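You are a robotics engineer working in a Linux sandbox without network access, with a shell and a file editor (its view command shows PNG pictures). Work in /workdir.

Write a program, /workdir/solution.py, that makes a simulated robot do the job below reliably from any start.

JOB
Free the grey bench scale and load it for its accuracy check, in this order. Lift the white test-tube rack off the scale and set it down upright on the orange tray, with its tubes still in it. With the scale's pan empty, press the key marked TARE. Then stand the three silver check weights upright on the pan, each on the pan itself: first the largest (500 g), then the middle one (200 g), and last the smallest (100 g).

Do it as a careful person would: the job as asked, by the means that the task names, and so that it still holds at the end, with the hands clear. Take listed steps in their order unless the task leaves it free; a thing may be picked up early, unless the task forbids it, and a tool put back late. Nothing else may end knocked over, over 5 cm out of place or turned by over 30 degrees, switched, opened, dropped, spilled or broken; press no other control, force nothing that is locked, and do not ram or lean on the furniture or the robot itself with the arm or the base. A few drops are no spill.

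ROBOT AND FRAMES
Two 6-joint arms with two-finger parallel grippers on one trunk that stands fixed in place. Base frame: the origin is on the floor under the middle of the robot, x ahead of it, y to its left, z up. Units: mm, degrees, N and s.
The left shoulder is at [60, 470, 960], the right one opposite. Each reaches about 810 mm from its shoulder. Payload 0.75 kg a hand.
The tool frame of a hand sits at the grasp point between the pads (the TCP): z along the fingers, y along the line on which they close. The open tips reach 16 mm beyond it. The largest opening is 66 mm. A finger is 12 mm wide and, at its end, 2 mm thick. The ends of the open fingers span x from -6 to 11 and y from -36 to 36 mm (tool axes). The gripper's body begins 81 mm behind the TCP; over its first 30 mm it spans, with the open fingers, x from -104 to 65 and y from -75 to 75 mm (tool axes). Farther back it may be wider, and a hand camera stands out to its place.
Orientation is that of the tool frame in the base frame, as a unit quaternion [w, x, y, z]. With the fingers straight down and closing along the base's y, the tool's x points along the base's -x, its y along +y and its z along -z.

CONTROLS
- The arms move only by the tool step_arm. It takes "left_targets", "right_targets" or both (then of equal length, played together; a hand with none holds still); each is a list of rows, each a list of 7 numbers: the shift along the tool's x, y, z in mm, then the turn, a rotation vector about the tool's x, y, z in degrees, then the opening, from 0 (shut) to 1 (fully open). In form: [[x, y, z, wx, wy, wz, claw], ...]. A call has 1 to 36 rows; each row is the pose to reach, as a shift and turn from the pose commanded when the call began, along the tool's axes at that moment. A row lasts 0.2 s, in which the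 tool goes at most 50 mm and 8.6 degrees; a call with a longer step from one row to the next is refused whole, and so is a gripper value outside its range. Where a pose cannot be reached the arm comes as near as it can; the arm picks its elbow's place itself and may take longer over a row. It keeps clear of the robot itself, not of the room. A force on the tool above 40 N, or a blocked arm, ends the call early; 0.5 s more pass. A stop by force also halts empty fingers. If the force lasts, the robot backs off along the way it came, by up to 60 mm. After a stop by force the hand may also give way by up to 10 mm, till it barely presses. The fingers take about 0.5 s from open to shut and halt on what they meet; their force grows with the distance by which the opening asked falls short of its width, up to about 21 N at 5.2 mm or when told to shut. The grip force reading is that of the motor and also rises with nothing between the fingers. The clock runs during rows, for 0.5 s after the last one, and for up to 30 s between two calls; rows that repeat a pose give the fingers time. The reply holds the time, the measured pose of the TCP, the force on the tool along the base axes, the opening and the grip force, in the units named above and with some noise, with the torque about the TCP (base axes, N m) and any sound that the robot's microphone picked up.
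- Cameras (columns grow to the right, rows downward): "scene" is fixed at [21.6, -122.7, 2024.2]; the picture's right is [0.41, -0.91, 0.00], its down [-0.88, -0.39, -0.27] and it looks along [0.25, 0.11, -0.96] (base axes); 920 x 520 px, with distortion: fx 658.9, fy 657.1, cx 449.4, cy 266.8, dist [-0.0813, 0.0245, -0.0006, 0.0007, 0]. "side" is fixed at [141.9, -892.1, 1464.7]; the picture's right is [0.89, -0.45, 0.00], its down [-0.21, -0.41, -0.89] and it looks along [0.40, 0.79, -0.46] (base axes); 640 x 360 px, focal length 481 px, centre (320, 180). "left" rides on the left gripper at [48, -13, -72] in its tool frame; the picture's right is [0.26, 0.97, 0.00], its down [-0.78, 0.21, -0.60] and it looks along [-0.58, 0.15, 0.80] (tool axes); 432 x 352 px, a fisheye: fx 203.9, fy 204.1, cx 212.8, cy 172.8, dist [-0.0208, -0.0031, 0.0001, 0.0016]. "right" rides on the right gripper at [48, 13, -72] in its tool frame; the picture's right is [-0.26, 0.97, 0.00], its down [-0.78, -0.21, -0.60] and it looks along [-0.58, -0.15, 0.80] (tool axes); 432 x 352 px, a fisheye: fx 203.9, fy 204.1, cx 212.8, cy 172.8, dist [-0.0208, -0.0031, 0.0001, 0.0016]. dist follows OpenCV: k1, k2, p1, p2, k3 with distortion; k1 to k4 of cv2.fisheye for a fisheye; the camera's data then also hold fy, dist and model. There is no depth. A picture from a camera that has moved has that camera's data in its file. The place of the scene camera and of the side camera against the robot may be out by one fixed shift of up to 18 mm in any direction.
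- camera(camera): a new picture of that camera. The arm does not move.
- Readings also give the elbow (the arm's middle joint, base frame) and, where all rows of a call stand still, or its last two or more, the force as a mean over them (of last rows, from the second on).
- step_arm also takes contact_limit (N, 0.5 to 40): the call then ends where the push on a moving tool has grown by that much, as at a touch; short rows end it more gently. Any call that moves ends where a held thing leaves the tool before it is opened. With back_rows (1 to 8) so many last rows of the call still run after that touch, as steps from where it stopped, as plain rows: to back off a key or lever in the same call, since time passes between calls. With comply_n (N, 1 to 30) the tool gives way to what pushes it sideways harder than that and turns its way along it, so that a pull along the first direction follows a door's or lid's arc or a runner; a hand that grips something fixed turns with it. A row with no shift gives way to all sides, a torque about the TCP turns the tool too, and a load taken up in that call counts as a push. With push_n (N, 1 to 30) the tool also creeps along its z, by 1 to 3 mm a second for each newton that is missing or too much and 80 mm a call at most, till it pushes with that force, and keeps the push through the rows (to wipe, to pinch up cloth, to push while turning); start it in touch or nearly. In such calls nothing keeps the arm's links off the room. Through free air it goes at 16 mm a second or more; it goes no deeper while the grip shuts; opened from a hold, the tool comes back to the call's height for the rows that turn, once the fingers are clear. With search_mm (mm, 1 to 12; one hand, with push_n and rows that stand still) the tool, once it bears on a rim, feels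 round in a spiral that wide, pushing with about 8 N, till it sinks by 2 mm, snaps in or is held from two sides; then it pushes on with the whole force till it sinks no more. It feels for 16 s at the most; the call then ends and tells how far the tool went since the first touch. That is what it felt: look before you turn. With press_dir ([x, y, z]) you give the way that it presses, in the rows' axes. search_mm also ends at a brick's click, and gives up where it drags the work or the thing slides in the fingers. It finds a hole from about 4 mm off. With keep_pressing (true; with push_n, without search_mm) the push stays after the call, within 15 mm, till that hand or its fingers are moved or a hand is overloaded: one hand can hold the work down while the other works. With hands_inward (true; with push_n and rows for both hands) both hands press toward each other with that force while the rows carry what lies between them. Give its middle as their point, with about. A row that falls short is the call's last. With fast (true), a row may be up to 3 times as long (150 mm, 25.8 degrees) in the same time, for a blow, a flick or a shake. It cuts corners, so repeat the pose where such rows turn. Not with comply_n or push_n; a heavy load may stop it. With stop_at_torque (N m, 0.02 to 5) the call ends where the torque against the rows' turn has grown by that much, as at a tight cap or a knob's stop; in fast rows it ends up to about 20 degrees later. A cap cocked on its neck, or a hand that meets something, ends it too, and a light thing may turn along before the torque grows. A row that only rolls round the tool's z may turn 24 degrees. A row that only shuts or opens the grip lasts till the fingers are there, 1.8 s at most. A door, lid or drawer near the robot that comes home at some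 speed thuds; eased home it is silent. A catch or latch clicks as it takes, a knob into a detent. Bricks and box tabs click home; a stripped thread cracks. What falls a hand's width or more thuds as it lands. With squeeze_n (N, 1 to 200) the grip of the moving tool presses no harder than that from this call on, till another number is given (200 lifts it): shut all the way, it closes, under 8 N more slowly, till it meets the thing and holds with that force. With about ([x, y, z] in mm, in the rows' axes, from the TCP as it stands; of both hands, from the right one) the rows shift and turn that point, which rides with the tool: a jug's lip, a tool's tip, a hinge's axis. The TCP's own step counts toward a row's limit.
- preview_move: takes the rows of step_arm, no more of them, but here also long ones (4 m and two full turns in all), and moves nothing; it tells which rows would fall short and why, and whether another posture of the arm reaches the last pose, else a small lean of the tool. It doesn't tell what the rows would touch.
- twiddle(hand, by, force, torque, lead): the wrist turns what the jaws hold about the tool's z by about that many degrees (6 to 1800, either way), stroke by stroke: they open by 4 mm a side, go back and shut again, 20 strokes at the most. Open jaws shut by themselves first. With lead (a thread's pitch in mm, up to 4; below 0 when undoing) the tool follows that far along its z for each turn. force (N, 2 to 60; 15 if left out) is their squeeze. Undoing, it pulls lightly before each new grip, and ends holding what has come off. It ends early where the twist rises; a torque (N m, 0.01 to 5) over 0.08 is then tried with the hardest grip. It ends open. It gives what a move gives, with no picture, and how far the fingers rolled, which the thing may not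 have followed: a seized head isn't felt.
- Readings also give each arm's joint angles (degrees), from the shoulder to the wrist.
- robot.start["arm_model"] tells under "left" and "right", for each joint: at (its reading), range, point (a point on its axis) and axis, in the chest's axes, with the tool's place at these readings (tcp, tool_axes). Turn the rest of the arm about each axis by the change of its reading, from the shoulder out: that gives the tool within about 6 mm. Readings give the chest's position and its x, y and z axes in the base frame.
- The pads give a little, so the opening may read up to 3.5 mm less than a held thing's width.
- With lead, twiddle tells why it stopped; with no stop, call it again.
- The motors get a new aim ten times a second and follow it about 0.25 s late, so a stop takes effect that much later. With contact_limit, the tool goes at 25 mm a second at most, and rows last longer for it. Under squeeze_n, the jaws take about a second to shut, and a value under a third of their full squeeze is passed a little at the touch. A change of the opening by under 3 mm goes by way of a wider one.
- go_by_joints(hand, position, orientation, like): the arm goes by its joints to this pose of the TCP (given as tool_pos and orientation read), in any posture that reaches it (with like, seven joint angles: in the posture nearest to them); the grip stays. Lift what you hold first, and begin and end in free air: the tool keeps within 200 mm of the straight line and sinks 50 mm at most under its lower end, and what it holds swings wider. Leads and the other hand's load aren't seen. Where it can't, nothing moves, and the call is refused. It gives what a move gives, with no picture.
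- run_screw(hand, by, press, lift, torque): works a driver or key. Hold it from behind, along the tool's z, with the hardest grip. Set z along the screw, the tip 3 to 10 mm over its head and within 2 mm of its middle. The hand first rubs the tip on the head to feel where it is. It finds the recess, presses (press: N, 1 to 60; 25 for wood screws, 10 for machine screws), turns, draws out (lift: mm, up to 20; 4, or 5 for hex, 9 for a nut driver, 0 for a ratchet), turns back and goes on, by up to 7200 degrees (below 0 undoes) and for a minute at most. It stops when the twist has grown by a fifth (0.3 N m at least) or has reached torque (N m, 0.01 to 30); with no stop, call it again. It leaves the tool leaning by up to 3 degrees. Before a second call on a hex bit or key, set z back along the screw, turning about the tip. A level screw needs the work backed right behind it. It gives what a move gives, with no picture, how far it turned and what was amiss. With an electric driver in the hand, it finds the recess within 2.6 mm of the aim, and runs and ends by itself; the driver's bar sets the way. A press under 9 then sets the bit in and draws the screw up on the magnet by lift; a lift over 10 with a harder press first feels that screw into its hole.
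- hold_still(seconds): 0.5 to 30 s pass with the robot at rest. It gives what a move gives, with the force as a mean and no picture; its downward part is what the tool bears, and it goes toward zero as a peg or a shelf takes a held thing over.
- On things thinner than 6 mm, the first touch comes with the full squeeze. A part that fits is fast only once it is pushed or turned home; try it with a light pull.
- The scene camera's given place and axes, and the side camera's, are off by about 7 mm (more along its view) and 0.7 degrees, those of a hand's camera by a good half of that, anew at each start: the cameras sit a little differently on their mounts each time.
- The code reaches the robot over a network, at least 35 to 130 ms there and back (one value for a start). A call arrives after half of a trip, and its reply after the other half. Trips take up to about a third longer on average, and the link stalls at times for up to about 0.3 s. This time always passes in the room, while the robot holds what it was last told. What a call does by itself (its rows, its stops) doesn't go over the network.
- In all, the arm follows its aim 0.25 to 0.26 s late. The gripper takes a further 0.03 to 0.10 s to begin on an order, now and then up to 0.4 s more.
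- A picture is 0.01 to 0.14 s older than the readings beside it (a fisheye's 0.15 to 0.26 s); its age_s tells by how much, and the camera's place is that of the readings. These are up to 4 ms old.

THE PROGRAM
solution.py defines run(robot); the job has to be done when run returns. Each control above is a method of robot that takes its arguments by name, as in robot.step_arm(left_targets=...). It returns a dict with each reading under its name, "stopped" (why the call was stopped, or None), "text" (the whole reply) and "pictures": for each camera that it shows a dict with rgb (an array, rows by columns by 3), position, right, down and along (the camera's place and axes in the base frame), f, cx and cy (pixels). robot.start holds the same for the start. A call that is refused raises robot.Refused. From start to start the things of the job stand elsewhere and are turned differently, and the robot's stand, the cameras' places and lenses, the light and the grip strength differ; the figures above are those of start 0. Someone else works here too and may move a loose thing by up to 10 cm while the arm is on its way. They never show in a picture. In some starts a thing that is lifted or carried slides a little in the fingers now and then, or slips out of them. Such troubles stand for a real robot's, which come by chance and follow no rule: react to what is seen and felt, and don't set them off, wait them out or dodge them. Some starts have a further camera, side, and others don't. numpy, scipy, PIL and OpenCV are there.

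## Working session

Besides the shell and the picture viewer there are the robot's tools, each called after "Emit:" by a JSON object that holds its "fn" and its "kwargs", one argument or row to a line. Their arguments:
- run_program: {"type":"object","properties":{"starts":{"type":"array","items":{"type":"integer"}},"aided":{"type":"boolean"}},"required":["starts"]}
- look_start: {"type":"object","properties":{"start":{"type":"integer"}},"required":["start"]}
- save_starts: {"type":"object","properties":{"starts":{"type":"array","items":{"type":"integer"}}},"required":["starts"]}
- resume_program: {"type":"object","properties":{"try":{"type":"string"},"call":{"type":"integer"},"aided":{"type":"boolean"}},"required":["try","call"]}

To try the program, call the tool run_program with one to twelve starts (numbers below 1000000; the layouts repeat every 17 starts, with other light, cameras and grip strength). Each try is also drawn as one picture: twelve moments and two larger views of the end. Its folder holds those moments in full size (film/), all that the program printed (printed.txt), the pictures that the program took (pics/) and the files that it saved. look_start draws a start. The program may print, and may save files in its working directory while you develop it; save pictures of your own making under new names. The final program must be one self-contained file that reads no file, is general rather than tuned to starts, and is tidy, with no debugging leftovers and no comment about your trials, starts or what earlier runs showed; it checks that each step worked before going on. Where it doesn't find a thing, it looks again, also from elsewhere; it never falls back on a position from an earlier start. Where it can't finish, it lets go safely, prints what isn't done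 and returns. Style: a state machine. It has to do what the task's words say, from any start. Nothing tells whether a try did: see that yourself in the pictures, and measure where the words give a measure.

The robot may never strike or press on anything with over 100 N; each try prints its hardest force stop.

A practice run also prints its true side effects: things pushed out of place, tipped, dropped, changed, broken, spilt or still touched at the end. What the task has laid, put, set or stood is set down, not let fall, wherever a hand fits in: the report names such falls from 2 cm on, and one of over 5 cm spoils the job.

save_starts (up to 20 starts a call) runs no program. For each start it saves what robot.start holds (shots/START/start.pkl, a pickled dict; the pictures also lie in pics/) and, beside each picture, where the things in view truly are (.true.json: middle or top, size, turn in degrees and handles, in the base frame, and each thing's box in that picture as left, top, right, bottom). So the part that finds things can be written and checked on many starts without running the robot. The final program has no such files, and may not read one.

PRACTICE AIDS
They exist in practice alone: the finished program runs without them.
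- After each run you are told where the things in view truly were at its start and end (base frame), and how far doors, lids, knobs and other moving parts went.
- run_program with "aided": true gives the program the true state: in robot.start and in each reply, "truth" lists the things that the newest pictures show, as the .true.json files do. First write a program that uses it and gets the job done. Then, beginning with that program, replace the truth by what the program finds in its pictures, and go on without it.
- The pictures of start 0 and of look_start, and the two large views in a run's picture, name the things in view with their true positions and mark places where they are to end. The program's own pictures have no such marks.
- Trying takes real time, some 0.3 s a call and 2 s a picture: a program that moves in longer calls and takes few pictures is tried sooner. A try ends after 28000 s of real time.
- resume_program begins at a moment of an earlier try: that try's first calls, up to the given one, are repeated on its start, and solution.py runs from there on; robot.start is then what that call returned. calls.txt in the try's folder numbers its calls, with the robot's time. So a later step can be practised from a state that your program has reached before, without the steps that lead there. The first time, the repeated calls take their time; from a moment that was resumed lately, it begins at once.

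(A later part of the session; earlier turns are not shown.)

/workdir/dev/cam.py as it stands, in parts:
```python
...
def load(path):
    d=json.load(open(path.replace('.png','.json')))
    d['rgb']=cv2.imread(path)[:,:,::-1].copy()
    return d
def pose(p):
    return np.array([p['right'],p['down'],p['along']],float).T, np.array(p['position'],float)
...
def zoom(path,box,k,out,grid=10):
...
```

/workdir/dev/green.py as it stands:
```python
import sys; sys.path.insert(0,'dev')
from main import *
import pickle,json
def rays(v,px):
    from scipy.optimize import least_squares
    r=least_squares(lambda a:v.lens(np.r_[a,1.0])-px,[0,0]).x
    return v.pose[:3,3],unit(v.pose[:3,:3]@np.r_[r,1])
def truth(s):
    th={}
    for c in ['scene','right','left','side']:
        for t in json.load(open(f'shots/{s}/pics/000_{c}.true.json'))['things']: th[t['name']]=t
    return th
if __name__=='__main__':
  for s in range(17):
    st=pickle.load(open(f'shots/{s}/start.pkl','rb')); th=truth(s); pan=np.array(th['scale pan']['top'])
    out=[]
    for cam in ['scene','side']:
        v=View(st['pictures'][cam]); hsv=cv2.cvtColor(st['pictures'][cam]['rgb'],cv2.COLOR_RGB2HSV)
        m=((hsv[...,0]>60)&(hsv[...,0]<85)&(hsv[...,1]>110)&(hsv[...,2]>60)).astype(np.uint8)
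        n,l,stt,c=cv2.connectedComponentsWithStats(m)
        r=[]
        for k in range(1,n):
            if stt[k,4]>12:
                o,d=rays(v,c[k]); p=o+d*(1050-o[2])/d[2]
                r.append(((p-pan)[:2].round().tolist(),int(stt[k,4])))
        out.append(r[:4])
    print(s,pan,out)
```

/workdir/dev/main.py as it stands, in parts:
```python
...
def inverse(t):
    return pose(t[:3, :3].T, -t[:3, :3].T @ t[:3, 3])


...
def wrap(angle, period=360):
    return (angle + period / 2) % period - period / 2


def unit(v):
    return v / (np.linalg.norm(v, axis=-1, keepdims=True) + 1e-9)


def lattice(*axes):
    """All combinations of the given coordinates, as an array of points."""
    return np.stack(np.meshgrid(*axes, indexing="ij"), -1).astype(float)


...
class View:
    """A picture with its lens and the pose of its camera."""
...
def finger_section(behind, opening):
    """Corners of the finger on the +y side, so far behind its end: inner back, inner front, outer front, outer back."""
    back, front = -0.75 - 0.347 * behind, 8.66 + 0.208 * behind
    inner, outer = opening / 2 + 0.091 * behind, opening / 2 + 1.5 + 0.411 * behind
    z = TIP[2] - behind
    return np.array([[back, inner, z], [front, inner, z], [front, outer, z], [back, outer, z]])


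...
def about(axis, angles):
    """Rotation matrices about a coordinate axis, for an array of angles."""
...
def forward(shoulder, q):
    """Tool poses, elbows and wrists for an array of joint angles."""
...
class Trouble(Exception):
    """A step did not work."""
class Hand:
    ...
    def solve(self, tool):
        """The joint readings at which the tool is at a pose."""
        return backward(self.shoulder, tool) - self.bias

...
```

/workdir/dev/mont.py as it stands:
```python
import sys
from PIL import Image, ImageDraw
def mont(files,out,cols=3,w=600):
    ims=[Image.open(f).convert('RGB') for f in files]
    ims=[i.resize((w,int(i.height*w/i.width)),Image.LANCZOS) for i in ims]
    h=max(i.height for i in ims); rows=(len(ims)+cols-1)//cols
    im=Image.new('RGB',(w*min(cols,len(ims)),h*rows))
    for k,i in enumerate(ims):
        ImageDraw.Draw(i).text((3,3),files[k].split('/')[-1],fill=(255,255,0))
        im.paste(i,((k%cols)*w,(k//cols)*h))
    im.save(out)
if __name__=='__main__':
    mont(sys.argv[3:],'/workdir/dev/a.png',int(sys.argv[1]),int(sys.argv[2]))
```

View /workdir/dev/a.png

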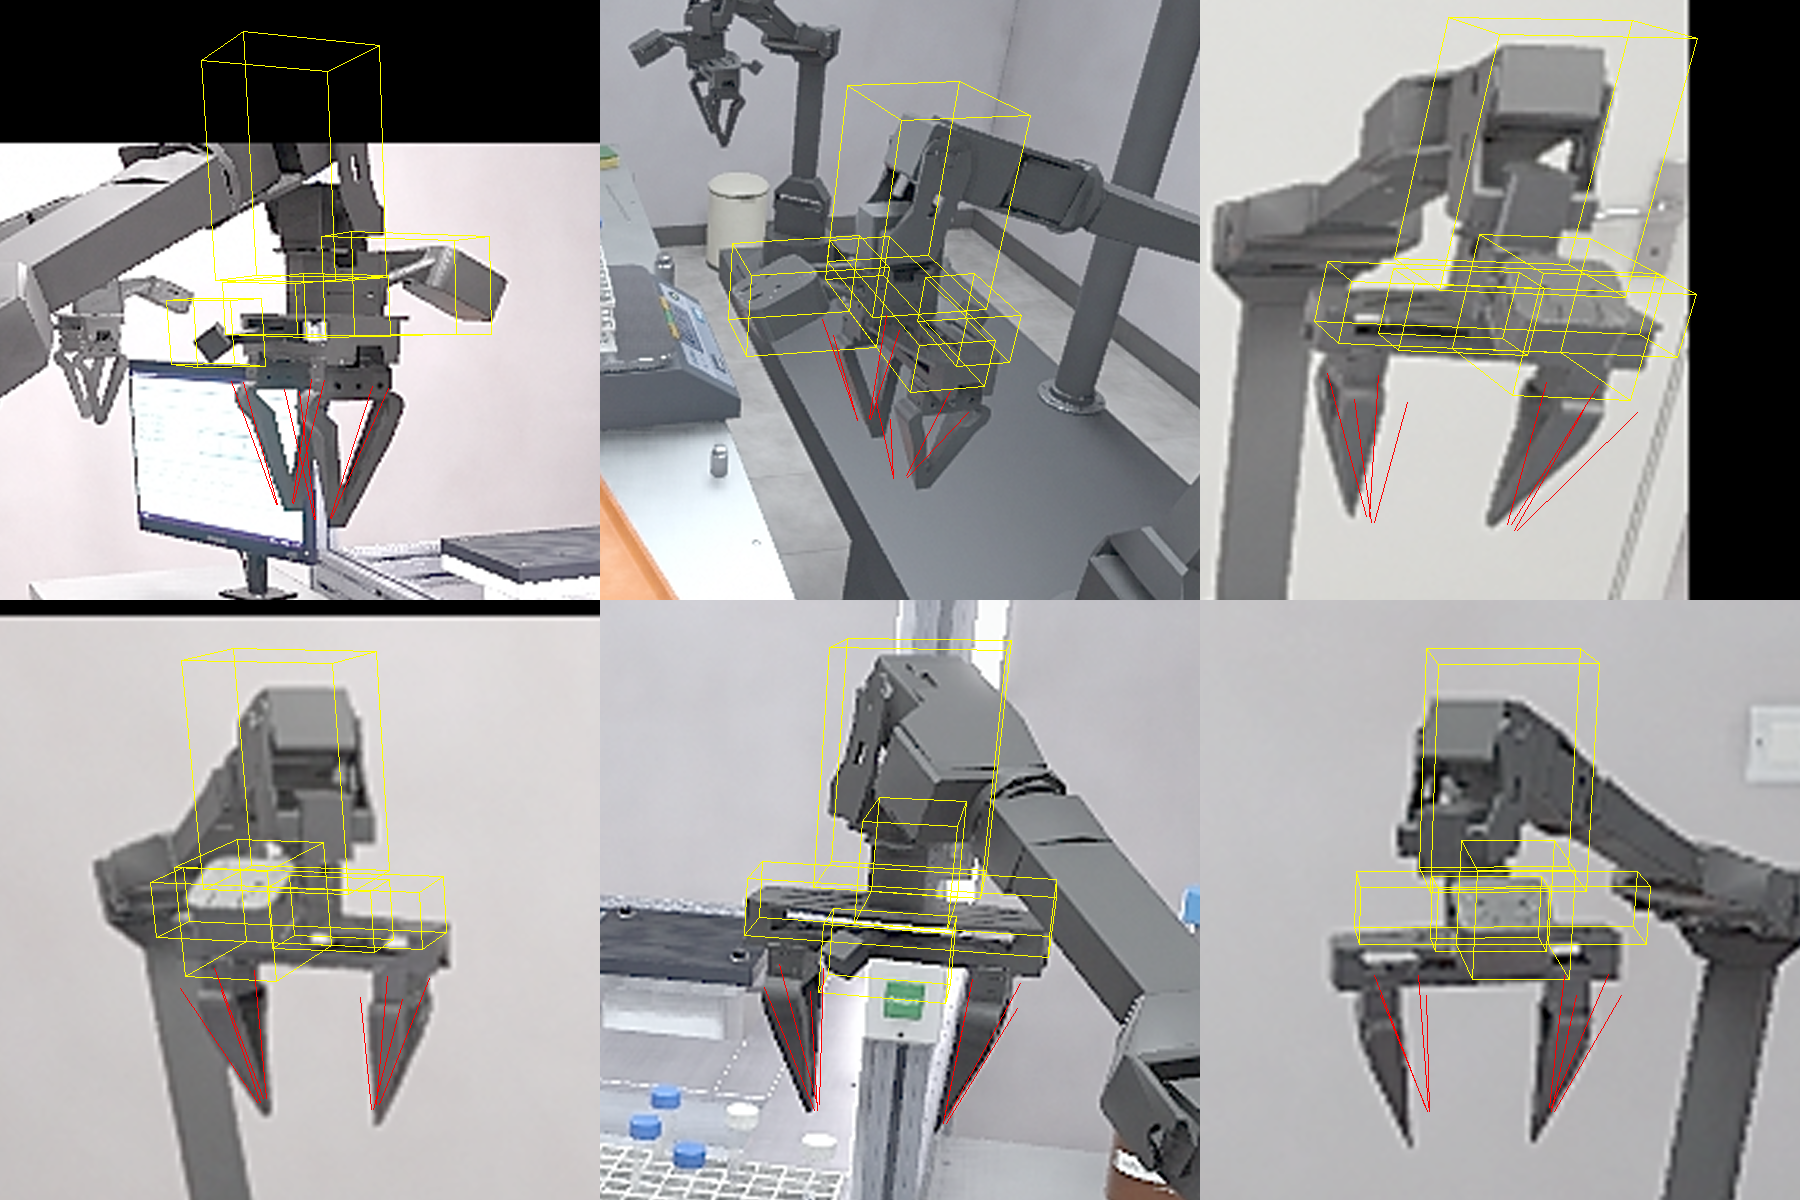

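View /workdir/dev/b.png

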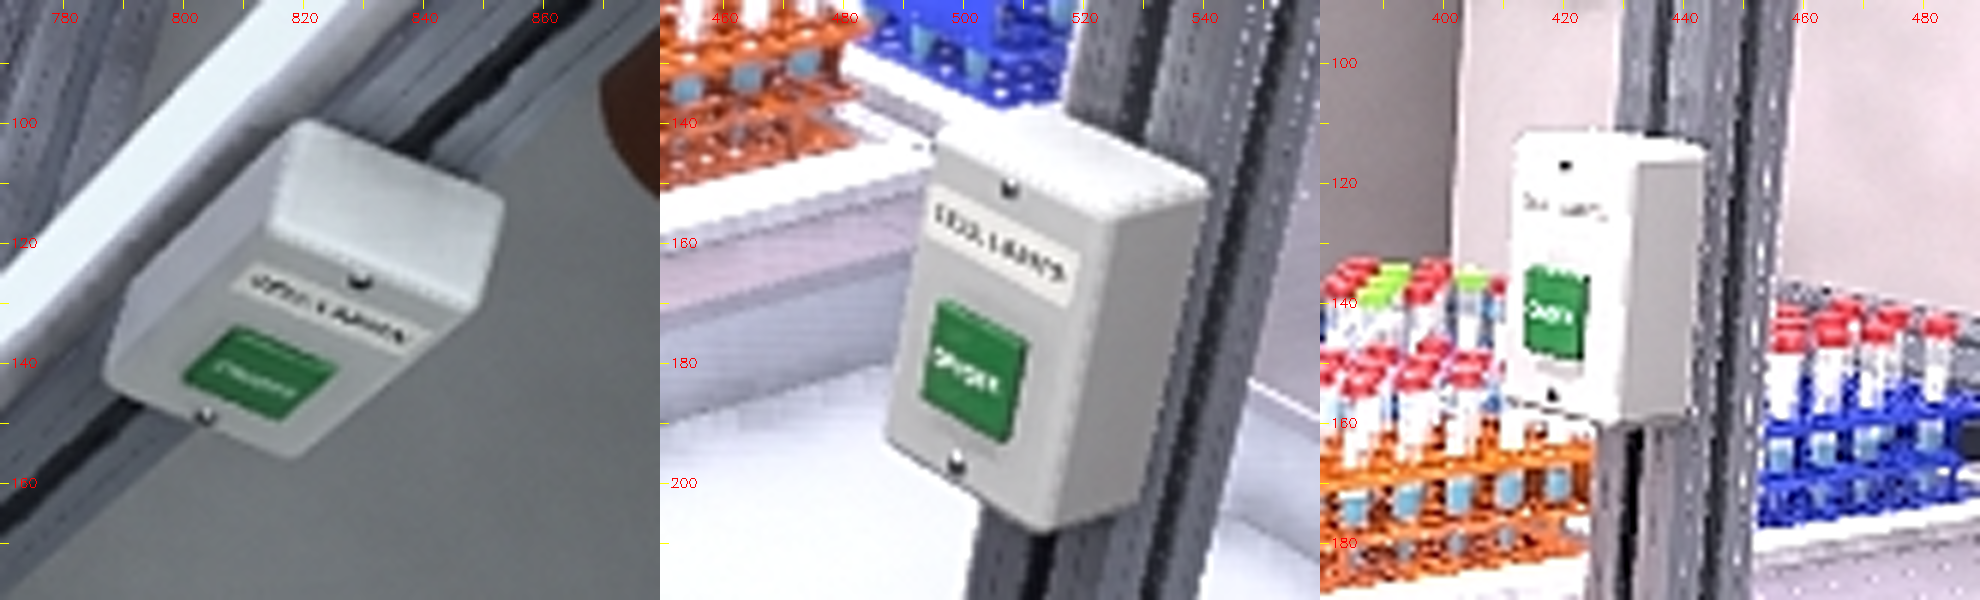

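```bash
cd /workdir; python - <<'E'
import sys; sys.path.insert(0,'dev')
from green import *
np.set_printoptions(precision=0,suppress=True)
st=pickle.load(open('shots/0/start.pkl','rb')); a=View(st['pictures']['scene']); b=View(st['pictures']['side'])
def tri(p,q):
    A=np.zeros((3,3));B=np.zeros(3)
    for v,x in ((a,p),(b,q)):
        o,d=rays(v,np.array(x,float)); M=np.eye(3)-np.outer(d,d); A+=M;B+=M@o
    return np.linalg.solve(A,B)
for n,p,q in [('button',(812.5,141.5),(502,181.5)),('tfl',(814,118),(495,146)),('tfr',(848,132),(523,156)),('bfr',(818,156),(514,208)),('tbr',(853,113),(540,150)),('large(531,-424,915)',(709,251),(404,311))]:
    print(n,tri(p,q))
E
grep -h -A12 "light button" -r shots/*/pics/*.true.json | head -30; grep -l "light button" -r shots/*/pics/*.true.json runs/*/*.txt | head; ls runs runs/006_start5 runs/006_start5/*/
```

```text
button [ 666. -445. 1131.]
tfl [ 668. -420. 1178.]
tfr [ 666. -472. 1183.]
bfr [ 669. -472. 1098.]
tbr [ 699. -471. 1185.]
large(531,-424,915) [ 536. -409.  900.]
{"time_s": 0.0, "things": [{"name": "test-tube rack", "centre": [460.0, -214.0, 997.0], "size": [127.0, 250.0, 70.0], "yaw": 180.0, "tilt": 0, "foot_top_z": [962.0, 1032.0], "handles": [[460.0, -95.0, 1014.0], [460.0, -334.0, 1014.0]]}, {"name": "orange tray", "centre": [484.0, 168.0, 859.0], "size": [207.0, 309.0, 19.0], "yaw": 94.0, "tilt": 0, "foot_top_z": [850.0, 869.0], "box": [17, 48, 110, 147]}, {"name": "tare key", "centre": [250.0, -283.0, 902.0], "handles": [[249.0, -283.0, 904.0]], "moves": "slides", "axis": [0.57, 0.0, -0.82], "now": -0.0, "shut_open": [0.0, 2.0]}, {"name": "large check weight", "centre": [398.0, -549.0, 884.0], "size": [37.0, 36.0, 69.0], "yaw": -111.0, "tilt": 0, "foot_top_z": [850.0, 919.0]}, {"name": "scale pan", "top": [430.0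, -214.0, 961.0], "size": [280.0, 210.0], "yaw": -90.0}, {"name": "middle check weight", "centre": [455.0, -481.0, 875.0], "size": [27.0, 26.0, 51.0], "yaw": 35.0, "tilt": 0, "foot_top_z": [850.0, 901.0]}, {"name": "small check weight", "centre": [294.0, 75.0, 870.0], "size": [21.0, 21.0, 40.0], "yaw": 45.0, "tilt": 0, "foot_top_z": [850.0, 890.0], "box": [21, 46, 44, 68]}, {"name": "tube cap", "centre": [450.0, -323.0, 1079.0], "size": [22.0, 22.0, 12.0], "yaw": -135.0, "tilt": 0, "foot_top_z": [1073.0, 1085.0]}, {"name": "tube cap", "centre": [408.0, -244.0, 1079.0], "size": [22.0, 22.0, 12.0], "yaw": -133.0, "tilt": 0, "foot_top_z": [1073.0, 1085.0]}, {"name": "waste tube", "centre": [450.0, -323.0, 1024.0], "size": [17.0, 17.0, 118.0], "yaw": -135.0, "tilt": 0, "foot_top_z": [965.0, 1083.0]}, {"name": "tube cap", "centre": [491.0, -264.0, 1079.0], "size": [22.0, 22.0, 12.0], "yaw": 134.0, "tilt": 0, "foot_top_z": [1073.0, 1085.0]}, {"name": "empty tube", "centre": [408.0, -244.0, 1024.0], "size": [17.0, 17.0, 118.0], "yaw": -133.0, "tilt": 0, "foot_top_z": [965.0, 1083.0]}, {"name": "tube cap", "centre": [450.0, -204.0, 1079.0], "size": [22.0, 22.0, 12.0], "yaw": 152.0, "tilt": 0, "foot_top_z": [1073.0, 1085.0]}, {"name": "balance tube", "centre": [491.0, -264.0, 1024.0], "size": [17.0, 17.0, 118.0], "yaw": 134.0, "tilt": 0, "foot_top_z": [965.0, 1083.0]}, {"name": "cell light button", "centre": [608.0, -510.0, 1140.0], "handles": [[606.0, -510.0, 1140.0]], "moves": "slides", "axis": [1.0, 0.0, 0.0], "now": -0.0, "shut_open": [0.0, 2.0]}, {"name": "empty tube", "centre": [450.0, -204.0, 1024.0], "size": [17.0, 17.0, 118.0], "yaw": 152.0, "tilt": 0, "foot_top_z": [965.0, 1083.0]}]}
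--
{"time_s": 0.0, "things": [{"name": "test-tube rack", "centre": [460.0, -214.0, 997.0], "size": [127.0, 250.0, 70.0], "yaw": 180.0, "tilt": 0, "foot_top_z": [962.0, 1032.0], "handles": [[460.0, -95.0, 1014.0], [460.0, -334.0, 1014.0]], "box": [268, 73, 409, 201]}, {"name": "orange tray", "centre": [484.0, 168.0, 859.0], "size": [207.0, 309.0, 19.0], "yaw": 94.0, "tilt": 0, "foot_top_z": [850.0, 869.0], "box": [358, 29, 437, 155]}, {"name": "tare key", "centre": [250.0, -283.0, 902.0], "handles": [[249.0, -283.0, 904.0]], "moves": "slides", "axis": [0.57, 0.0, -0.82], "now": -0.0, "shut_open": [0.0, 2.0], "box": [263, 12, 290, 28]}, {"name": "large check weight", "centre": [398.0, -549.0, 884.0], "size": [37.0, 36.0, 69.0], "yaw": -111.0, "tilt": 0, "foot_top_z": [850.0, 919.0], "box": [141, 112, 164, 141]}, {"name": "scale pan", "top": [430.0, -214.0, 961.0], "size": [280.0, 210.0], "yaw": -90.0}, {"name": "middle check weight", "centre": [455.0, -481.0, 875.0], "size": [27.0, 26.0, 51.0], "yaw": 35.0, "tilt": 0, "foot_top_z": [850.0, 901.0], "box": [186, 130, 200, 150]}, {"name": "small check weight", "centre": [294.0, 75.0, 870.0], "size": [21.0, 21.0, 40.0], "yaw": 45.0, "tilt": 0, "foot_top_z": [850.0, 890.0], "box": [381, 36, 403, 58]}, {"name": "tube cap", "centre": [450.0, -323.0, 1079.0], "size": [22.0, 22.0, 12.0], "yaw": -135.0, "tilt": 0, "foot_top_z": [1073.0, 1085.0]}, {"name": "tube cap", "centre": [408.0, -244.0, 1079.0], "size": [22.0, 22.0, 12.0], "yaw": -133.0, "tilt": 0, "foot_top_z": [1073.0, 1085.0], "box": [359, 131, 375, 142]}, {"name": "waste tube", "centre": [450.0, -323.0, 1024.0], "size": [17.0, 17.0, 118.0], "yaw": -135.0, "tilt": 0, "foot_top_z": [965.0, 1083.0]}, {"name": "tube cap", "centre": [491.0, -264.0, 1079.0], "size": [22.0, 22.0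, 12.0], "yaw": 134.0, "tilt": 0, "foot_top_z": [1073.0, 1085.0]}, {"name": "empty tube", "centre": [408.0, -244.0, 1024.0], "size": [17.0, 17.0, 118.0], "yaw": -133.0, "tilt": 0, "foot_top_z": [965.0, 1083.0], "box": [323, 109, 365, 137]}, {"name": "tube cap", "centre": [450.0, -204.0, 1079.0], "size": [22.0, 22.0, 12.0], "yaw": 152.0, "tilt": 0, "foot_top_z": [1073.0, 1085.0]}, {"name": "balance tube", "centre": [491.0, -264.0, 1024.0], "size": [17.0, 17.0, 118.0], "yaw": 134.0, "tilt": 0, "foot_top_z": [965.0, 1083.0]}, {"name": "cell light button", "centre": [608.0, -510.0, 1140.0], "handles": [[606.0, -510.0, 1140.0]], "moves": "slides", "axis": [1.0, 0.0, 0.0], "now": -0.0, "shut_open": [0.0, 2.0], "box": [197, 294, 215, 311]}, {"name": "empty tube", "centre": [450.0, -204.0, 1024.0], "size": [17.0, 17.0, 118.0], "yaw": 152.0, "tilt": 0, "foot_top_z": [965.0, 1083.0]}]}
--
{"time_s": 0.0, "things": [{"name": "test-tube rack", "centre": [460.0, -214.0, 997.0], "size": [127.0, 250.0, 70.0], "yaw": 180.0, "tilt": 0, "foot_top_z": [962.0, 1032.0], "handles": [[460.0, -95.0, 1014.0], [460.0, -334.0, 1014.0]], "box": [432, 221, 558, 369]}, {"name": "orange tray", "centre": [484.0, 168.0, 859.0], "size": [207.0, 309.0, 19.0], "yaw": 94.0, "tilt": 0, "foot_top_z": [850.0, 869.0], "box": [504, 100, 659, 231]}, {"name": "tare key", "centre": [250.0, -283.0, 902.0], "handles": [[249.0, -283.0, 904.0]], "moves": "slides", "axis": [0.57, 0.0, -0.82], "now": -0.0, "shut_open": [0.0, 2.0], "box": [378, 269, 393, 287]}, {"name": "large check weight", "centre": [398.0, -549.0, 884.0], "size": [37.0, 36.0, 69.0], "yaw": -111.0, "tilt": 0, "foot_top_z": [850.0, 919.0], "box": [370, 416, 391, 438]}, {"name": "scale pan", "top": [430.0, -214.0, 961.0], "size": [280.0, 210.0], "yaw": -90.0},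 {"name": "middle check weight", "centre": [455.0, -481.0, 875.0], "size": [27.0, 26.0, 51.0], "yaw": 35.0, "tilt": 0, "foot_top_z": [850.0, 901.0], "box": [415, 405, 428, 419]}, {"name": "small check weight", "centre": [294.0, 75.0, 870.0], "size": [21.0, 21.0, 40.0], "yaw": 45.0, "tilt": 0, "foot_top_z": [850.0, 890.0], "box": [483, 148, 494, 162]}, {"name": "tube cap", "centre": [450.0, -323.0, 1079.0], "size": [22.0, 22.0, 12.0], "yaw": -135.0, "tilt": 0, "foot_top_z": [1073.0, 1085.0], "box": [456, 333, 469, 346]}, {"name": "tube cap", "centre": [408.0, -244.0, 1079.0], "size": [22.0, 22.0, 12.0], "yaw": -133.0, "tilt": 0, "foot_top_z": [1073.0, 1085.0], "box": [458, 282, 471, 296]}, {"name": "waste tube", "centre": [450.0, -323.0, 1024.0], "size": [17.0, 17.0, 118.0], "yaw": -135.0, "tilt": 0, "foot_top_z": [965.0, 1083.0]}, {"name": "tube cap", "centre": [491.0, -264.0, 1079.0], "size": [22.0, 22.0, 12.0], "yaw": 134.0, "tilt": 0, "foot_top_z": [1073.0, 1085.0], "box": [493, 316, 507, 329]}, {"name": "empty tube", "centre": [408.0, -244.0, 1024.0], "size": [17.0, 17.0, 118.0], "yaw": -133.0, "tilt": 0, "foot_top_z": [965.0, 1083.0]}, {"name": "tube cap", "centre": [450.0, -204.0, 1079.0], "size": [22.0, 22.0, 12.0], "yaw": 152.0, "tilt": 0, "foot_top_z": [1073.0, 1085.0], "box": [490, 275, 504, 288]}, {"name": "balance tube", "centre": [491.0, -264.0, 1024.0], "size": [17.0, 17.0, 118.0], "yaw": 134.0, "tilt": 0, "foot_top_z": [965.0, 1083.0]}, {"name": "cell light button", "centre": [608.0, -510.0, 1140.0], "handles": [[606.0, -510.0, 1140.0]], "moves": "slides", "axis": [1.0, 0.0, 0.0], "now": -0.0, "shut_open": [0.0, 2.0], "box": [485, 484, 496, 504]}, {"name": "empty tube", "centre": [450.0, -204.0, 1024.0], "size": [17.0, 17.0, 118.0], "yaw": 152.0, "tilt": 0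, "foot_top_z": [965.0, 1083.0], "box": [488, 283, 497, 293]}]}
--
{"time_s": 0.0, "things": [{"name": "test-tube rack", "centre": [460.0, -214.0, 997.0], "size": [127.0, 250.0, 70.0], "yaw": 180.0, "tilt": 0, "foot_top_z": [962.0, 1032.0], "handles": [[460.0, -95.0, 1014.0], [460.0, -334.0, 1014.0]], "box": [184, 203, 332, 284]}, {"name": "orange tray", "centre": [484.0, 168.0, 859.0], "size": [207.0, 309.0, 19.0], "yaw": 94.0, "tilt": 0, "foot_top_z": [850.0, 869.0], "box": [384, 243, 538, 334]}, {"name": "tare key", "centre": [250.0, -283.0, 902.0], "handles": [[249.0, -283.0, 904.0]], "moves": "slides", "axis": [0.57, 0.0, -0.82], "now": -0.0, "shut_open": [0.0, 2.0]}, {"name": "large check weight", "centre": [398.0, -549.0, 884.0], "size": [37.0, 36.0, 69.0], "yaw": -111.0, "tilt": 0, "foot_top_z": [850.0, 919.0], "box": [73, 267, 99, 305]}, {"name": "scale pan", "top": [430.0, -214.0, 961.0], "size": [280.0, 210.0], "yaw": -90.0}, {"name": "middle check weight", "centre": [455.0, -481.0, 875.0], "size": [27.0, 26.0, 51.0], "yaw": 35.0, "tilt": 0, "foot_top_z": [850.0, 901.0], "box": [107, 291, 126, 320]}, {"name": "small check weight", "centre": [294.0, 75.0, 870.0], "size": [21.0, 21.0, 40.0], "yaw": 45.0, "tilt": 0, "foot_top_z": [850.0, 890.0], "box": [381, 231, 391, 250]}, {"name": "tube cap", "centre": [450.0, -323.0, 1079.0], "size": [22.0, 22.0, 12.0], "yaw": -135.0, "tilt": 0, "foot_top_z": [1073.0, 1085.0], "box": [186, 196, 200, 207]}, {"name": "tube cap", "centre": [408.0, -244.0, 1079.0], "size": [22.0, 22.0, 12.0], "yaw": -133.0, "tilt": 0, "foot_top_z": [1073.0, 1085.0], "box": [233, 183, 246, 194]}, {"name": "waste tube", "centre": [450.0, -323.0, 1024.0], "size": [17.0, 17.0, 118.0], "yaw": -135.0, "tilt": 0, "foot_top_z": [965.0, 1083.0], "box": [189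, 207, 202, 257]}, {"name": "tube cap", "centre": [491.0, -264.0, 1079.0], "size": [22.0, 22.0, 12.0], "yaw": 134.0, "tilt": 0, "foot_top_z": [1073.0, 1085.0], "box": [220, 205, 234, 217]}, {"name": "empty tube", "centre": [408.0, -244.0, 1024.0], "size": [17.0, 17.0, 118.0], "yaw": -133.0, "tilt": 0, "foot_top_z": [965.0, 1083.0], "box": [235, 194, 246, 236]}, {"name": "tube cap", "centre": [450.0, -204.0, 1079.0], "size": [22.0, 22.0, 12.0], "yaw": 152.0, "tilt": 0, "foot_top_z": [1073.0, 1085.0], "box": [256, 192, 269, 203]}, {"name": "balance tube", "centre": [491.0, -264.0, 1024.0], "size": [17.0, 17.0, 118.0], "yaw": 134.0, "tilt": 0, "foot_top_z": [965.0, 1083.0], "box": [222, 216, 235, 268]}, {"name": "cell light button", "centre": [608.0, -510.0, 1140.0], "handles": [[606.0, -510.0, 1140.0]], "moves": "slides", "axis": [1.0, 0.0, 0.0], "now": -0.0, "shut_open": [0.0, 2.0]}, {"name": "empty tube", "centre": [450.0, -204.0, 1024.0], "size": [17.0, 17.0, 118.0], "yaw": 152.0, "tilt": 0, "foot_top_z": [965.0, 1083.0], "box": [258, 203, 268, 251]}]}
--
{"time_s": 0.0, "things": [{"name": "test-tube rack", "centre": [410.0, -185.0, 997.0], "size": [127.0, 250.0, 70.0], "yaw": 180.0, "tilt": 0, "foot_top_z": [962.0, 1032.0], "handles": [[410.0, -66.0, 1014.0], [410.0, -305.0, 1014.0]]}, {"name": "orange tray", "centre": [400.0, 145.0, 859.0], "size": [207.0, 309.0, 19.0], "yaw": 0.0, "tilt": 0, "foot_top_z": [850.0, 869.0], "box": [-9, -12, 138, 145]}, {"name": "tare key", "centre": [200.0, -254.0, 902.0], "handles": [[199.0, -254.0, 904.0]], "moves": "slides", "axis": [0.57, 0.0, -0.82], "now": -0.0, "shut_open": [0.0, 2.0]}, {"name": "large check weight", "centre": [441.0, -461.0, 884.0], "size": [37.0, 36.0, 69.0], "yaw": 131.0, "tilt": 0, "foot_top_z": [850.0, 919.0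]}, {"name": "scale pan", "top": [380.0, -185.0, 961.0], "size": [280.0, 210.0], "yaw": -90.0}, {"name": "middle check weight", "centre": [532.0, -485.0, 875.0], "size": [27.0, 26.0, 51.0], "yaw": 105.0, "tilt": 0, "foot_top_z": [850.0, 901.0]}, {"name": "small check weight", "centre": [255.0, 61.0, 870.0], "size": [21.0, 21.0, 40.0], "yaw": 5.0, "tilt": 0, "foot_top_z": [850.0, 890.0], "box": [20, 3, 52, 35]}, {"name": "tube cap", "centre": [400.0, -294.0, 1079.0], "size": [22.0, 22.0, 12.0], "yaw": -135.0, "tilt": 0, "foot_top_z": [1073.0, 1085.0]}, {"name": "waste tube", "centre": [400.0, -294.0, 1024.0], "size": [17.0, 17.0, 118.0], "yaw": -135.0, "tilt": 0, "foot_top_z": [965.0, 1083.0]}, {"name": "tube cap", "centre": [358.0, -215.0, 1079.0], "size": [22.0, 22.0, 12.0], "yaw": -133.0, "tilt": 0, "foot_top_z": [1073.0, 1085.0]}, {"name": "tube cap", "centre": [441.0, -235.0, 1079.0], "size": [22.0, 22.0, 12.0], "yaw": 134.0, "tilt": 0, "foot_top_z": [1073.0, 1085.0]}, {"name": "empty tube", "centre": [358.0, -215.0, 1024.0], "size": [17.0, 17.0, 118.0], "yaw": -133.0, "tilt": 0, "foot_top_z": [965.0, 1083.0]}, {"name": "balance tube", "centre": [441.0, -235.0, 1024.0], "size": [17.0, 17.0, 118.0], "yaw": 134.0, "tilt": 0, "foot_top_z": [965.0, 1083.0]}, {"name": "cell light button", "centre": [558.0, -560.0, 1140.0], "handles": [[556.0, -560.0, 1140.0]], "moves": "slides", "axis": [1.0, 0.0, 0.0], "now": -0.0, "shut_open": [0.0, 2.0]}, {"name": "tube cap", "centre": [400.0, -175.0, 1079.0], "size": [22.0, 22.0, 12.0], "yaw": 152.0, "tilt": 0, "foot_top_z": [1073.0, 1085.0]}, {"name": "tube cap", "centre": [462.0, -175.0, 1079.0], "size": [22.0, 22.0, 12.0], "yaw": 130.0, "tilt": 0, "foot_top_z": [1073.0, 1085.0]}]}
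--
{"time_s": 0.0, "things": [{"name": "test-tube rack", "centre": [410.0, -185.0, 997.0], "size": [127.0, 250.0, 70.0], "yaw": 180.0, "tilt": 0, "foot_top_z": [962.0, 1032.0], "handles": [[410.0, -66.0, 1014.0], [410.0, -305.0, 1014.0]], "box": [285, 47, 434, 157]}, {"name": "orange tray", "centre": [400.0, 145.0, 859.0], "size": [207.0, 309.0, 19.0], "yaw": 0.0, "tilt": 0, "foot_top_z": [850.0, 869.0], "box": [378, 35, 436, 137]}, {"name": "tare key", "centre": [200.0, -254.0, 902.0], "handles": [[199.0, -254.0, 904.0]], "moves": "slides", "axis": [0.57, 0.0, -0.82], "now": -0.0, "shut_open": [0.0, 2.0], "box": [284, -9, 312, 8]}, {"name": "large check weight", "centre": [441.0, -461.0, 884.0], "size": [37.0, 36.0, 69.0], "yaw": 131.0, "tilt": 0, "foot_top_z": [850.0, 919.0], "box": [201, 121, 219, 149]}, {"name": "scale pan", "top": [380.0, -185.0, 961.0], "size": [280.0, 210.0], "yaw": -90.0}, {"name": "middle check weight", "centre": [532.0, -485.0, 875.0], "size": [27.0, 26.0, 51.0], "yaw": 105.0, "tilt": 0, "foot_top_z": [850.0, 901.0], "box": [203, 159, 215, 181]}, {"name": "small check weight", "centre": [255.0, 61.0, 870.0], "size": [21.0, 21.0, 40.0], "yaw": 5.0, "tilt": 0, "foot_top_z": [850.0, 890.0], "box": [395, 29, 415, 52]}, {"name": "tube cap", "centre": [400.0, -294.0, 1079.0], "size": [22.0, 22.0, 12.0], "yaw": -135.0, "tilt": 0, "foot_top_z": [1073.0, 1085.0]}, {"name": "waste tube", "centre": [400.0, -294.0, 1024.0], "size": [17.0, 17.0, 118.0], "yaw": -135.0, "tilt": 0, "foot_top_z": [965.0, 1083.0], "box": [316, 122, 330, 135]}, {"name": "tube cap", "centre": [358.0, -215.0, 1079.0], "size": [22.0, 22.0, 12.0], "yaw": -133.0, "tilt": 0, "foot_top_z": [1073.0, 1085.0], "box": [379, 101, 400, 127]}, {"name": "tube cap", "centre": [441.0, -235.0, 1079.0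], "size": [22.0, 22.0, 12.0], "yaw": 134.0, "tilt": 0, "foot_top_z": [1073.0, 1085.0]}, {"name": "empty tube", "centre": [358.0, -215.0, 1024.0], "size": [17.0, 17.0, 118.0], "yaw": -133.0, "tilt": 0, "foot_top_z": [965.0, 1083.0], "box": [343, 86, 389, 118]}, {"name": "balance tube", "centre": [441.0, -235.0, 1024.0], "size": [17.0, 17.0, 118.0], "yaw": 134.0, "tilt": 0, "foot_top_z": [965.0, 1083.0]}, {"name": "cell light button", "centre": [558.0, -560.0, 1140.0], "handles": [[556.0, -560.0, 1140.0]], "moves": "slides", "axis": [1.0, 0.0, 0.0], "now": -0.0, "shut_open": [0.0, 2.0], "box": [151, 278, 173, 297]}, {"name": "tube cap", "centre": [400.0, -175.0, 1079.0], "size": [22.0, 22.0, 12.0], "yaw": 152.0, "tilt": 0, "foot_top_z": [1073.0, 1085.0], "box": [395, 130, 411, 151]}, {"name": "tube cap", "centre": [462.0, -175.0, 1079.0], "size": [22.0, 22.0, 12.0], "yaw": 130.0, "tilt": 0, "foot_top_z": [1073.0, 1085.0]}]}
--
{"time_s": 0.0, "things": [{"name": "test-tube rack", "centre": [410.0, -185.0, 997.0], "size": [127.0, 250.0, 70.0], "yaw": 180.0, "tilt": 0, "foot_top_z": [962.0, 1032.0], "handles": [[410.0, -66.0, 1014.0], [410.0, -305.0, 1014.0]], "box": [285, 268, 437, 395]}, {"name": "orange tray", "centre": [400.0, 145.0, 859.0], "size": [207.0, 309.0, 19.0], "yaw": 0.0, "tilt": 0, "foot_top_z": [850.0, 869.0], "box": [422, 191, 585, 332]}, {"name": "tare key", "centre": [200.0, -254.0, 902.0], "handles": [[199.0, -254.0, 904.0]], "moves": "slides", "axis": [0.57, 0.0, -0.82], "now": -0.0, "shut_open": [0.0, 2.0], "box": [284, 260, 303, 274]}, {"name": "large check weight", "centre": [441.0, -461.0, 884.0], "size": [37.0, 36.0, 69.0], "yaw": 131.0, "tilt": 0, "foot_top_z": [850.0, 919.0], "box": [246, 408, 273, 427]}, {"name": "scale pan", "top": [380.0, -185.0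, 961.0], "size": [280.0, 210.0], "yaw": -90.0}, {"name": "middle check weight", "centre": [532.0, -485.0, 875.0], "size": [27.0, 26.0, 51.0], "yaw": 105.0, "tilt": 0, "foot_top_z": [850.0, 901.0], "box": [261, 456, 280, 472]}, {"name": "small check weight", "centre": [255.0, 61.0, 870.0], "size": [21.0, 21.0, 40.0], "yaw": 5.0, "tilt": 0, "foot_top_z": [850.0, 890.0], "box": [432, 215, 442, 229]}, {"name": "tube cap", "centre": [400.0, -294.0, 1079.0], "size": [22.0, 22.0, 12.0], "yaw": -135.0, "tilt": 0, "foot_top_z": [1073.0, 1085.0], "box": [291, 345, 305, 358]}, {"name": "waste tube", "centre": [400.0, -294.0, 1024.0], "size": [17.0, 17.0, 118.0], "yaw": -135.0, "tilt": 0, "foot_top_z": [965.0, 1083.0], "box": [301, 349, 315, 359]}, {"name": "tube cap", "centre": [358.0, -215.0, 1079.0], "size": [22.0, 22.0, 12.0], "yaw": -133.0, "tilt": 0, "foot_top_z": [1073.0, 1085.0], "box": [321, 302, 334, 315]}, {"name": "tube cap", "centre": [441.0, -235.0, 1079.0], "size": [22.0, 22.0, 12.0], "yaw": 134.0, "tilt": 0, "foot_top_z": [1073.0, 1085.0], "box": [332, 348, 346, 361]}, {"name": "empty tube", "centre": [358.0, -215.0, 1024.0], "size": [17.0, 17.0, 118.0], "yaw": -133.0, "tilt": 0, "foot_top_z": [965.0, 1083.0], "box": [328, 308, 341, 320]}, {"name": "balance tube", "centre": [441.0, -235.0, 1024.0], "size": [17.0, 17.0, 118.0], "yaw": 134.0, "tilt": 0, "foot_top_z": [965.0, 1083.0], "box": [342, 354, 352, 363]}, {"name": "cell light button", "centre": [558.0, -560.0, 1140.0], "handles": [[556.0, -560.0, 1140.0]], "moves": "slides", "axis": [1.0, 0.0, 0.0], "now": -0.0, "shut_open": [0.0, 2.0], "box": [170, 514, 195, 527]}, {"name": "tube cap", "centre": [400.0, -175.0, 1079.0], "size": [22.0, 22.0, 12.0], "yaw": 152.0, "tilt": 0, "foot_top_z": [1073.0, 1085.0], "box":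 [352, 311, 365, 324]}, {"name": "tube cap", "centre": [462.0, -175.0, 1079.0], "size": [22.0, 22.0, 12.0], "yaw": 130.0, "tilt": 0, "foot_top_z": [1073.0, 1085.0], "box": [368, 342, 381, 355]}]}
--
{"time_s": 0.0, "things": [{"name": "test-tube rack", "centre": [410.0, -185.0, 997.0], "size": [127.0, 250.0, 70.0], "yaw": 180.0, "tilt": 0, "foot_top_z": [962.0, 1032.0], "handles": [[410.0, -66.0, 1014.0], [410.0, -305.0, 1014.0]], "box": [327, 164, 407, 231]}, {"name": "orange tray", "centre": [400.0, 145.0, 859.0], "size": [207.0, 309.0, 19.0], "yaw": 0.0, "tilt": 0, "foot_top_z": [850.0, 869.0], "box": [284, 173, 344, 198]}, {"name": "tare key", "centre": [200.0, -254.0, 902.0], "handles": [[199.0, -254.0, 904.0]], "moves": "slides", "axis": [0.57, 0.0, -0.82], "now": -0.0, "shut_open": [0.0, 2.0], "box": [288, 244, 297, 256]}, {"name": "large check weight", "centre": [441.0, -461.0, 884.0], "size": [37.0, 36.0, 69.0], "yaw": 131.0, "tilt": 0, "foot_top_z": [850.0, 919.0], "box": [410, 271, 429, 305]}, {"name": "scale pan", "top": [380.0, -185.0, 961.0], "size": [280.0, 210.0], "yaw": -90.0}, {"name": "middle check weight", "centre": [532.0, -485.0, 875.0], "size": [27.0, 26.0, 51.0], "yaw": 105.0, "tilt": 0, "foot_top_z": [850.0, 901.0], "box": [453, 279, 468, 303]}, {"name": "small check weight", "centre": [255.0, 61.0, 870.0], "size": [21.0, 21.0, 40.0], "yaw": 5.0, "tilt": 0, "foot_top_z": [850.0, 890.0]}, {"name": "tube cap", "centre": [400.0, -294.0, 1079.0], "size": [22.0, 22.0, 12.0], "yaw": -135.0, "tilt": 0, "foot_top_z": [1073.0, 1085.0], "box": [373, 177, 382, 185]}, {"name": "waste tube", "centre": [400.0, -294.0, 1024.0], "size": [17.0, 17.0, 118.0], "yaw": -135.0, "tilt": 0, "foot_top_z": [965.0, 1083.0], "box": [373, 185, 381, 224]}, {"name": "tube cap",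 "centre": [358.0, -215.0, 1079.0], "size": [22.0, 22.0, 12.0], "yaw": -133.0, "tilt": 0, "foot_top_z": [1073.0, 1085.0], "box": [345, 168, 354, 175]}, {"name": "tube cap", "centre": [441.0, -235.0, 1079.0], "size": [22.0, 22.0, 12.0], "yaw": 134.0, "tilt": 0, "foot_top_z": [1073.0, 1085.0], "box": [379, 167, 388, 175]}, {"name": "empty tube", "centre": [358.0, -215.0, 1024.0], "size": [17.0, 17.0, 118.0], "yaw": -133.0, "tilt": 0, "foot_top_z": [965.0, 1083.0], "box": [346, 174, 353, 213]}, {"name": "balance tube", "centre": [441.0, -235.0, 1024.0], "size": [17.0, 17.0, 118.0], "yaw": 134.0, "tilt": 0, "foot_top_z": [965.0, 1083.0], "box": [380, 174, 387, 200]}, {"name": "cell light button", "centre": [558.0, -560.0, 1140.0], "handles": [[556.0, -560.0, 1140.0]], "moves": "slides", "axis": [1.0, 0.0, 0.0], "now": -0.0, "shut_open": [0.0, 2.0], "box": [503, 185, 515, 204]}, {"name": "tube cap", "centre": [400.0, -175.0, 1079.0], "size": [22.0, 22.0, 12.0], "yaw": 152.0, "tilt": 0, "foot_top_z": [1073.0, 1085.0], "box": [355, 161, 364, 168]}, {"name": "tube cap", "centre": [462.0, -175.0, 1079.0], "size": [22.0, 22.0, 12.0], "yaw": 130.0, "tilt": 0, "foot_top_z": [1073.0, 1085.0]}]}
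shots/19/pics/000_left.true.json
shots/19/pics/000_right.true.json
shots/19/pics/000_scene.true.json
shots/19/pics/000_side.true.json
shots/29/pics/000_left.true.json
shots/29/pics/000_right.true.json
shots/29/pics/000_scene.true.json
shots/29/pics/000_side.true.json
runs:
002_start12
003_start12
005_start2
005_start5
006_start5

runs/006_start5:
calls.txt
film
film.png
pics
printed.txt
solution.py

runs/006_start5/film/:
00_0s.png
01_6s.png
02_6s.png
03_13s.png
04_19s.png
05_19s.png
06_32s.png
07_32s.png
08_39s.png
09_46s.png
10_46s.png
11_46s.png

runs/006_start5/pics/:
000_left.json
000_left.png
000_right.json
000_right.png
000_scene.json
000_scene.png
000_side.json
000_side.png
002_right.json
002_right.png
007_right.json
007_right.png
009_right.json
009_right.png
011_right.json
011_right.png
015_right.json
015_right.png
017_right.json
017_right.png
019_right.json
019_right.png
020_side.json
020_side.png
024_right.json
024_right.png
026_right.json
026_right.png
027_side.json
027_side.png
030_right.json
030_right.png
033_right.json
033_right.png
038_right.json
038_right.png
040_right.json
040_right.png
043_right.json
043_right.png
```

```bash
cd /workdir
python dev/mont.py 2 700 runs/006_start5/pics/027_side.png runs/006_start5/film/07_32s.png; cat runs/006_start5/calls.txt | cut -c1-200 | head -8
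```

```text
1 2.9 s step_arm
2 2.9 s camera
3 4.8 s step_arm
4 6.4 s step_arm
5 7.4 s step_arm
6 7.5 s camera
7 9.6 s step_arm
8 9.6 s camera
```

View /workdir/dev/a.png

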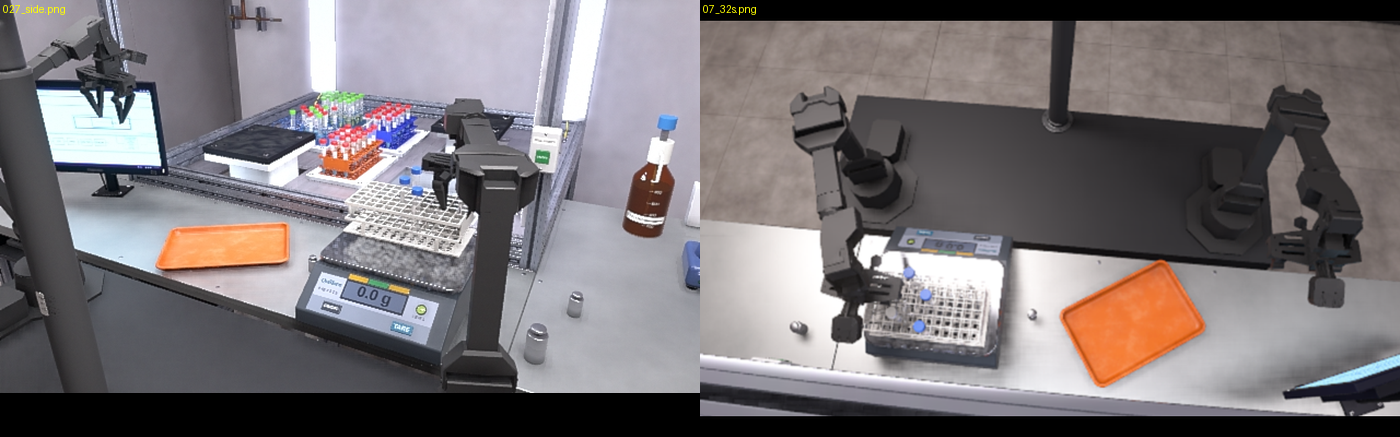

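```bash
cd /workdir
cat > dev/parts/m_plan.py <<'E'


# ---------------------------------------------------------------- planning
# A stance is a tool pose whose closing line is level: the fingers lean from straight down toward a heading.

DOWN = pose(np.diag([-1.0, 1.0, -1.0]))
HAND_BLOCKS = [((-22, -75, -111), (22, 75, -81)), ((-104, -24, -135), (-22, 24, -81)),
               ((30, -28, -95), (65, 28, -62)), ((-35, -40, -225), (35, 40, -111))]


def stance(position, heading, lean):
    """Tool poses for arrays of positions, headings and leans."""
    rotation = about(2, heading) @ about(1, -np.asarray(lean, float)) @ DOWN[:3, :3]
    tool = np.tile(np.eye(4), np.broadcast_shapes(rotation.shape[:-2], np.shape(position)[:-1]) + (1, 1))
    tool[..., :3, :3], tool[..., :3, 3] = rotation, position
    return tool


def block_points(low, high, spacing=28):
    """Points all over a block."""
    return lattice(*[np.linspace(a, b, int((b - a) / spacing) + 2) for a, b in zip(low, high)]).reshape(-1, 3)


def block_planes(frame, low, high):
    """The faces of a block, as rows that give a point's distance outside each."""
    return np.c_[np.r_[np.eye(3), -np.eye(3)], np.r_[np.negative(high), low]] @ inverse(frame)


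def hand_points(opening):
    finger = np.concatenate([finger_section(behind, opening) for behind in (0, 18, 36, 54, 72)])
    return np.concatenate([finger, finger * [1, -1, 1]] + [block_points(*block) for block in HAND_BLOCKS])


def strain(hand, tools):
    """How awkward tool poses are for an arm; infinite where it cannot take them."""
    q = hand.solve(tools)
    _, elbow, wrist = forward(hand.shoulder, q)
    span = np.linalg.norm(wrist - hand.shoulder, axis=-1)
    corners = np.array([[-104, 0, -135, 1], [65, 0, -95, 1], [0, 75, -111, 1], [0, -75, -111, 1], [0, 0, 15, 1]])
    corners = np.einsum("...ij,pj->...pi", tools[..., :3, :], corners)
    forearm, offset = unit(elbow - wrist)[..., None, :], corners - wrist[..., None, :]
    off_arm = np.linalg.norm(offset - forearm * np.maximum((offset * forearm).sum(-1, keepdims=True), 0), axis=-1)
    off_base = np.linalg.norm((corners - hand.shoulder)[..., :2], axis=-1)
    able = (((q > JOINT_RANGE[:, 0] + 4) & (q < JOINT_RANGE[:, 1] - 4)).all(-1) & (span < 600) & (q[..., 4] > 15)
            & (off_arm.min(-1) > 55) & (off_base.min(-1) > 115))
    cost = (np.maximum(span - 560, 0) / 25) ** 2 + (q[..., 3] / 70) ** 2 + (q[..., 5] / 130) ** 2
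    return np.where(able, cost + (np.maximum(230 - span, 0) / 30) ** 2, np.inf)


def crowding(hand, tools, points, solids, margin):
    """How near the forearm and points that ride with the tool come to solids: a cost and the least distance."""
    _, elbow, wrist = forward(hand.shoulder, np.nan_to_num(hand.solve(tools)))
    forearm = wrist[..., None, :] + (elbow - wrist)[..., None, :] * np.linspace(0, 1, 6)[:, None] - [0, 0, 35]
    world = np.concatenate([points @ np.swapaxes(tools[..., :3, :3], -1, -2) + tools[..., None, :3, 3], forearm], -2)
    cost, least = 0, np.inf
    for planes in solids:
        distance = (world @ planes[:, :3].T + planes[:, 3]).max(-1)
        cost = cost + 10 * (np.maximum(1 - distance / margin, 0) ** 4).sum(-1)
        least = np.minimum(least, distance.min(-1))
    return cost, least


def rate(hand, ways, points, solids, margin=25):
    """The cost of each of several ways, given as rows of tool poses."""
    cost = strain(hand, ways).max(-1)
    able = np.isfinite(cost)
    if able.any():
        near, least = crowding(hand, ways[able], points, solids, margin)
        cost[able] += near.max(-1) + 1000 * (least.min(-1) < 2)
    return cost


def polar(hand, tool):
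    """A stance as distance and bearing from the shoulder, height, heading off that bearing, and lean."""
    x, y, z = tool[:3, 3] - hand.shoulder * [1, 1, 0]
    bearing, heading = np.degrees(np.arctan2(y, x)), np.degrees(np.arctan2(-tool[0, 1], tool[1, 1]))
    fingers = about(2, -heading) @ tool[:3, 2]
    return np.array([np.hypot(x, y), bearing, z, wrap(heading - bearing), np.degrees(np.arctan2(fingers[0], -fingers[2]))])


def from_polar(hand, values):
    radius, bearing, z, heading, lean = np.moveaxis(values, -1, 0)
    position = np.stack([radius * np.cos(np.radians(bearing)), radius * np.sin(np.radians(bearing)), z], -1)
    return stance(position + hand.shoulder * [1, 1, 0], heading + bearing, lean)


def route(hand, goal, points, solids):
    """Tool poses along a free way to a stance: up and back as far as need be, across, and down again."""
    first, last = polar(hand, hand.tool), polar(hand, goal)
    ways = []
    for rise, pull_first, pull_last in itertools.product((-40, 0, 40, 90, 150), (0, 50, 130), (0, 50, 130)):
        stops = np.array([first, first, last, last])
        stops[1:3, 2] = np.maximum(stops[1:3, 2], max(first[2], last[2]) + rise)
        stops[1:3, 0] -= pull_first, pull_last
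        ways.append(np.concatenate([np.linspace(a, b, n + 1)[1:] for a, b, n in zip(stops, stops[1:], (5, 20, 5))]))
    ways = from_polar(hand, np.array(ways))
    length = np.linalg.norm(np.diff(ways[..., :3, 3], axis=1), axis=-1).sum(1)
    length += np.linalg.norm(ways[:, 0, :3, 3] - hand.tool[:3, 3], axis=-1)
    near, least = crowding(hand, ways, points, solids, 50)
    allowed = min(2, crowding(hand, np.array([hand.tool, goal]), points, solids, 50)[1].min() - 2)
    cost = length / 150 + near.mean(1) + 0.1 * strain(hand, ways).max(1)
    cost[least.min(1) < allowed] = np.inf
    if np.isinf(cost.min()):
        raise Trouble(f"no free way for the {hand.name} hand")
    return ways[cost.argmin()]
E
python - <<'E'
import sys; sys.path.insert(0,'/workdir/dev')
from cam import zoom
import cv2,numpy as np
a=zoom('/workdir/shots/1/pics/000_side.png',(250,160,450,340),4,'/workdir/dev/m0.png'); b=zoom('/workdir/shots/7/pics/000_side.png',(195,170,495,350),4,'/workdir/dev/m1.png')
cv2.imwrite('/workdir/dev/b.png',np.hstack([a,b]))
E
```

```text
(no output)
```

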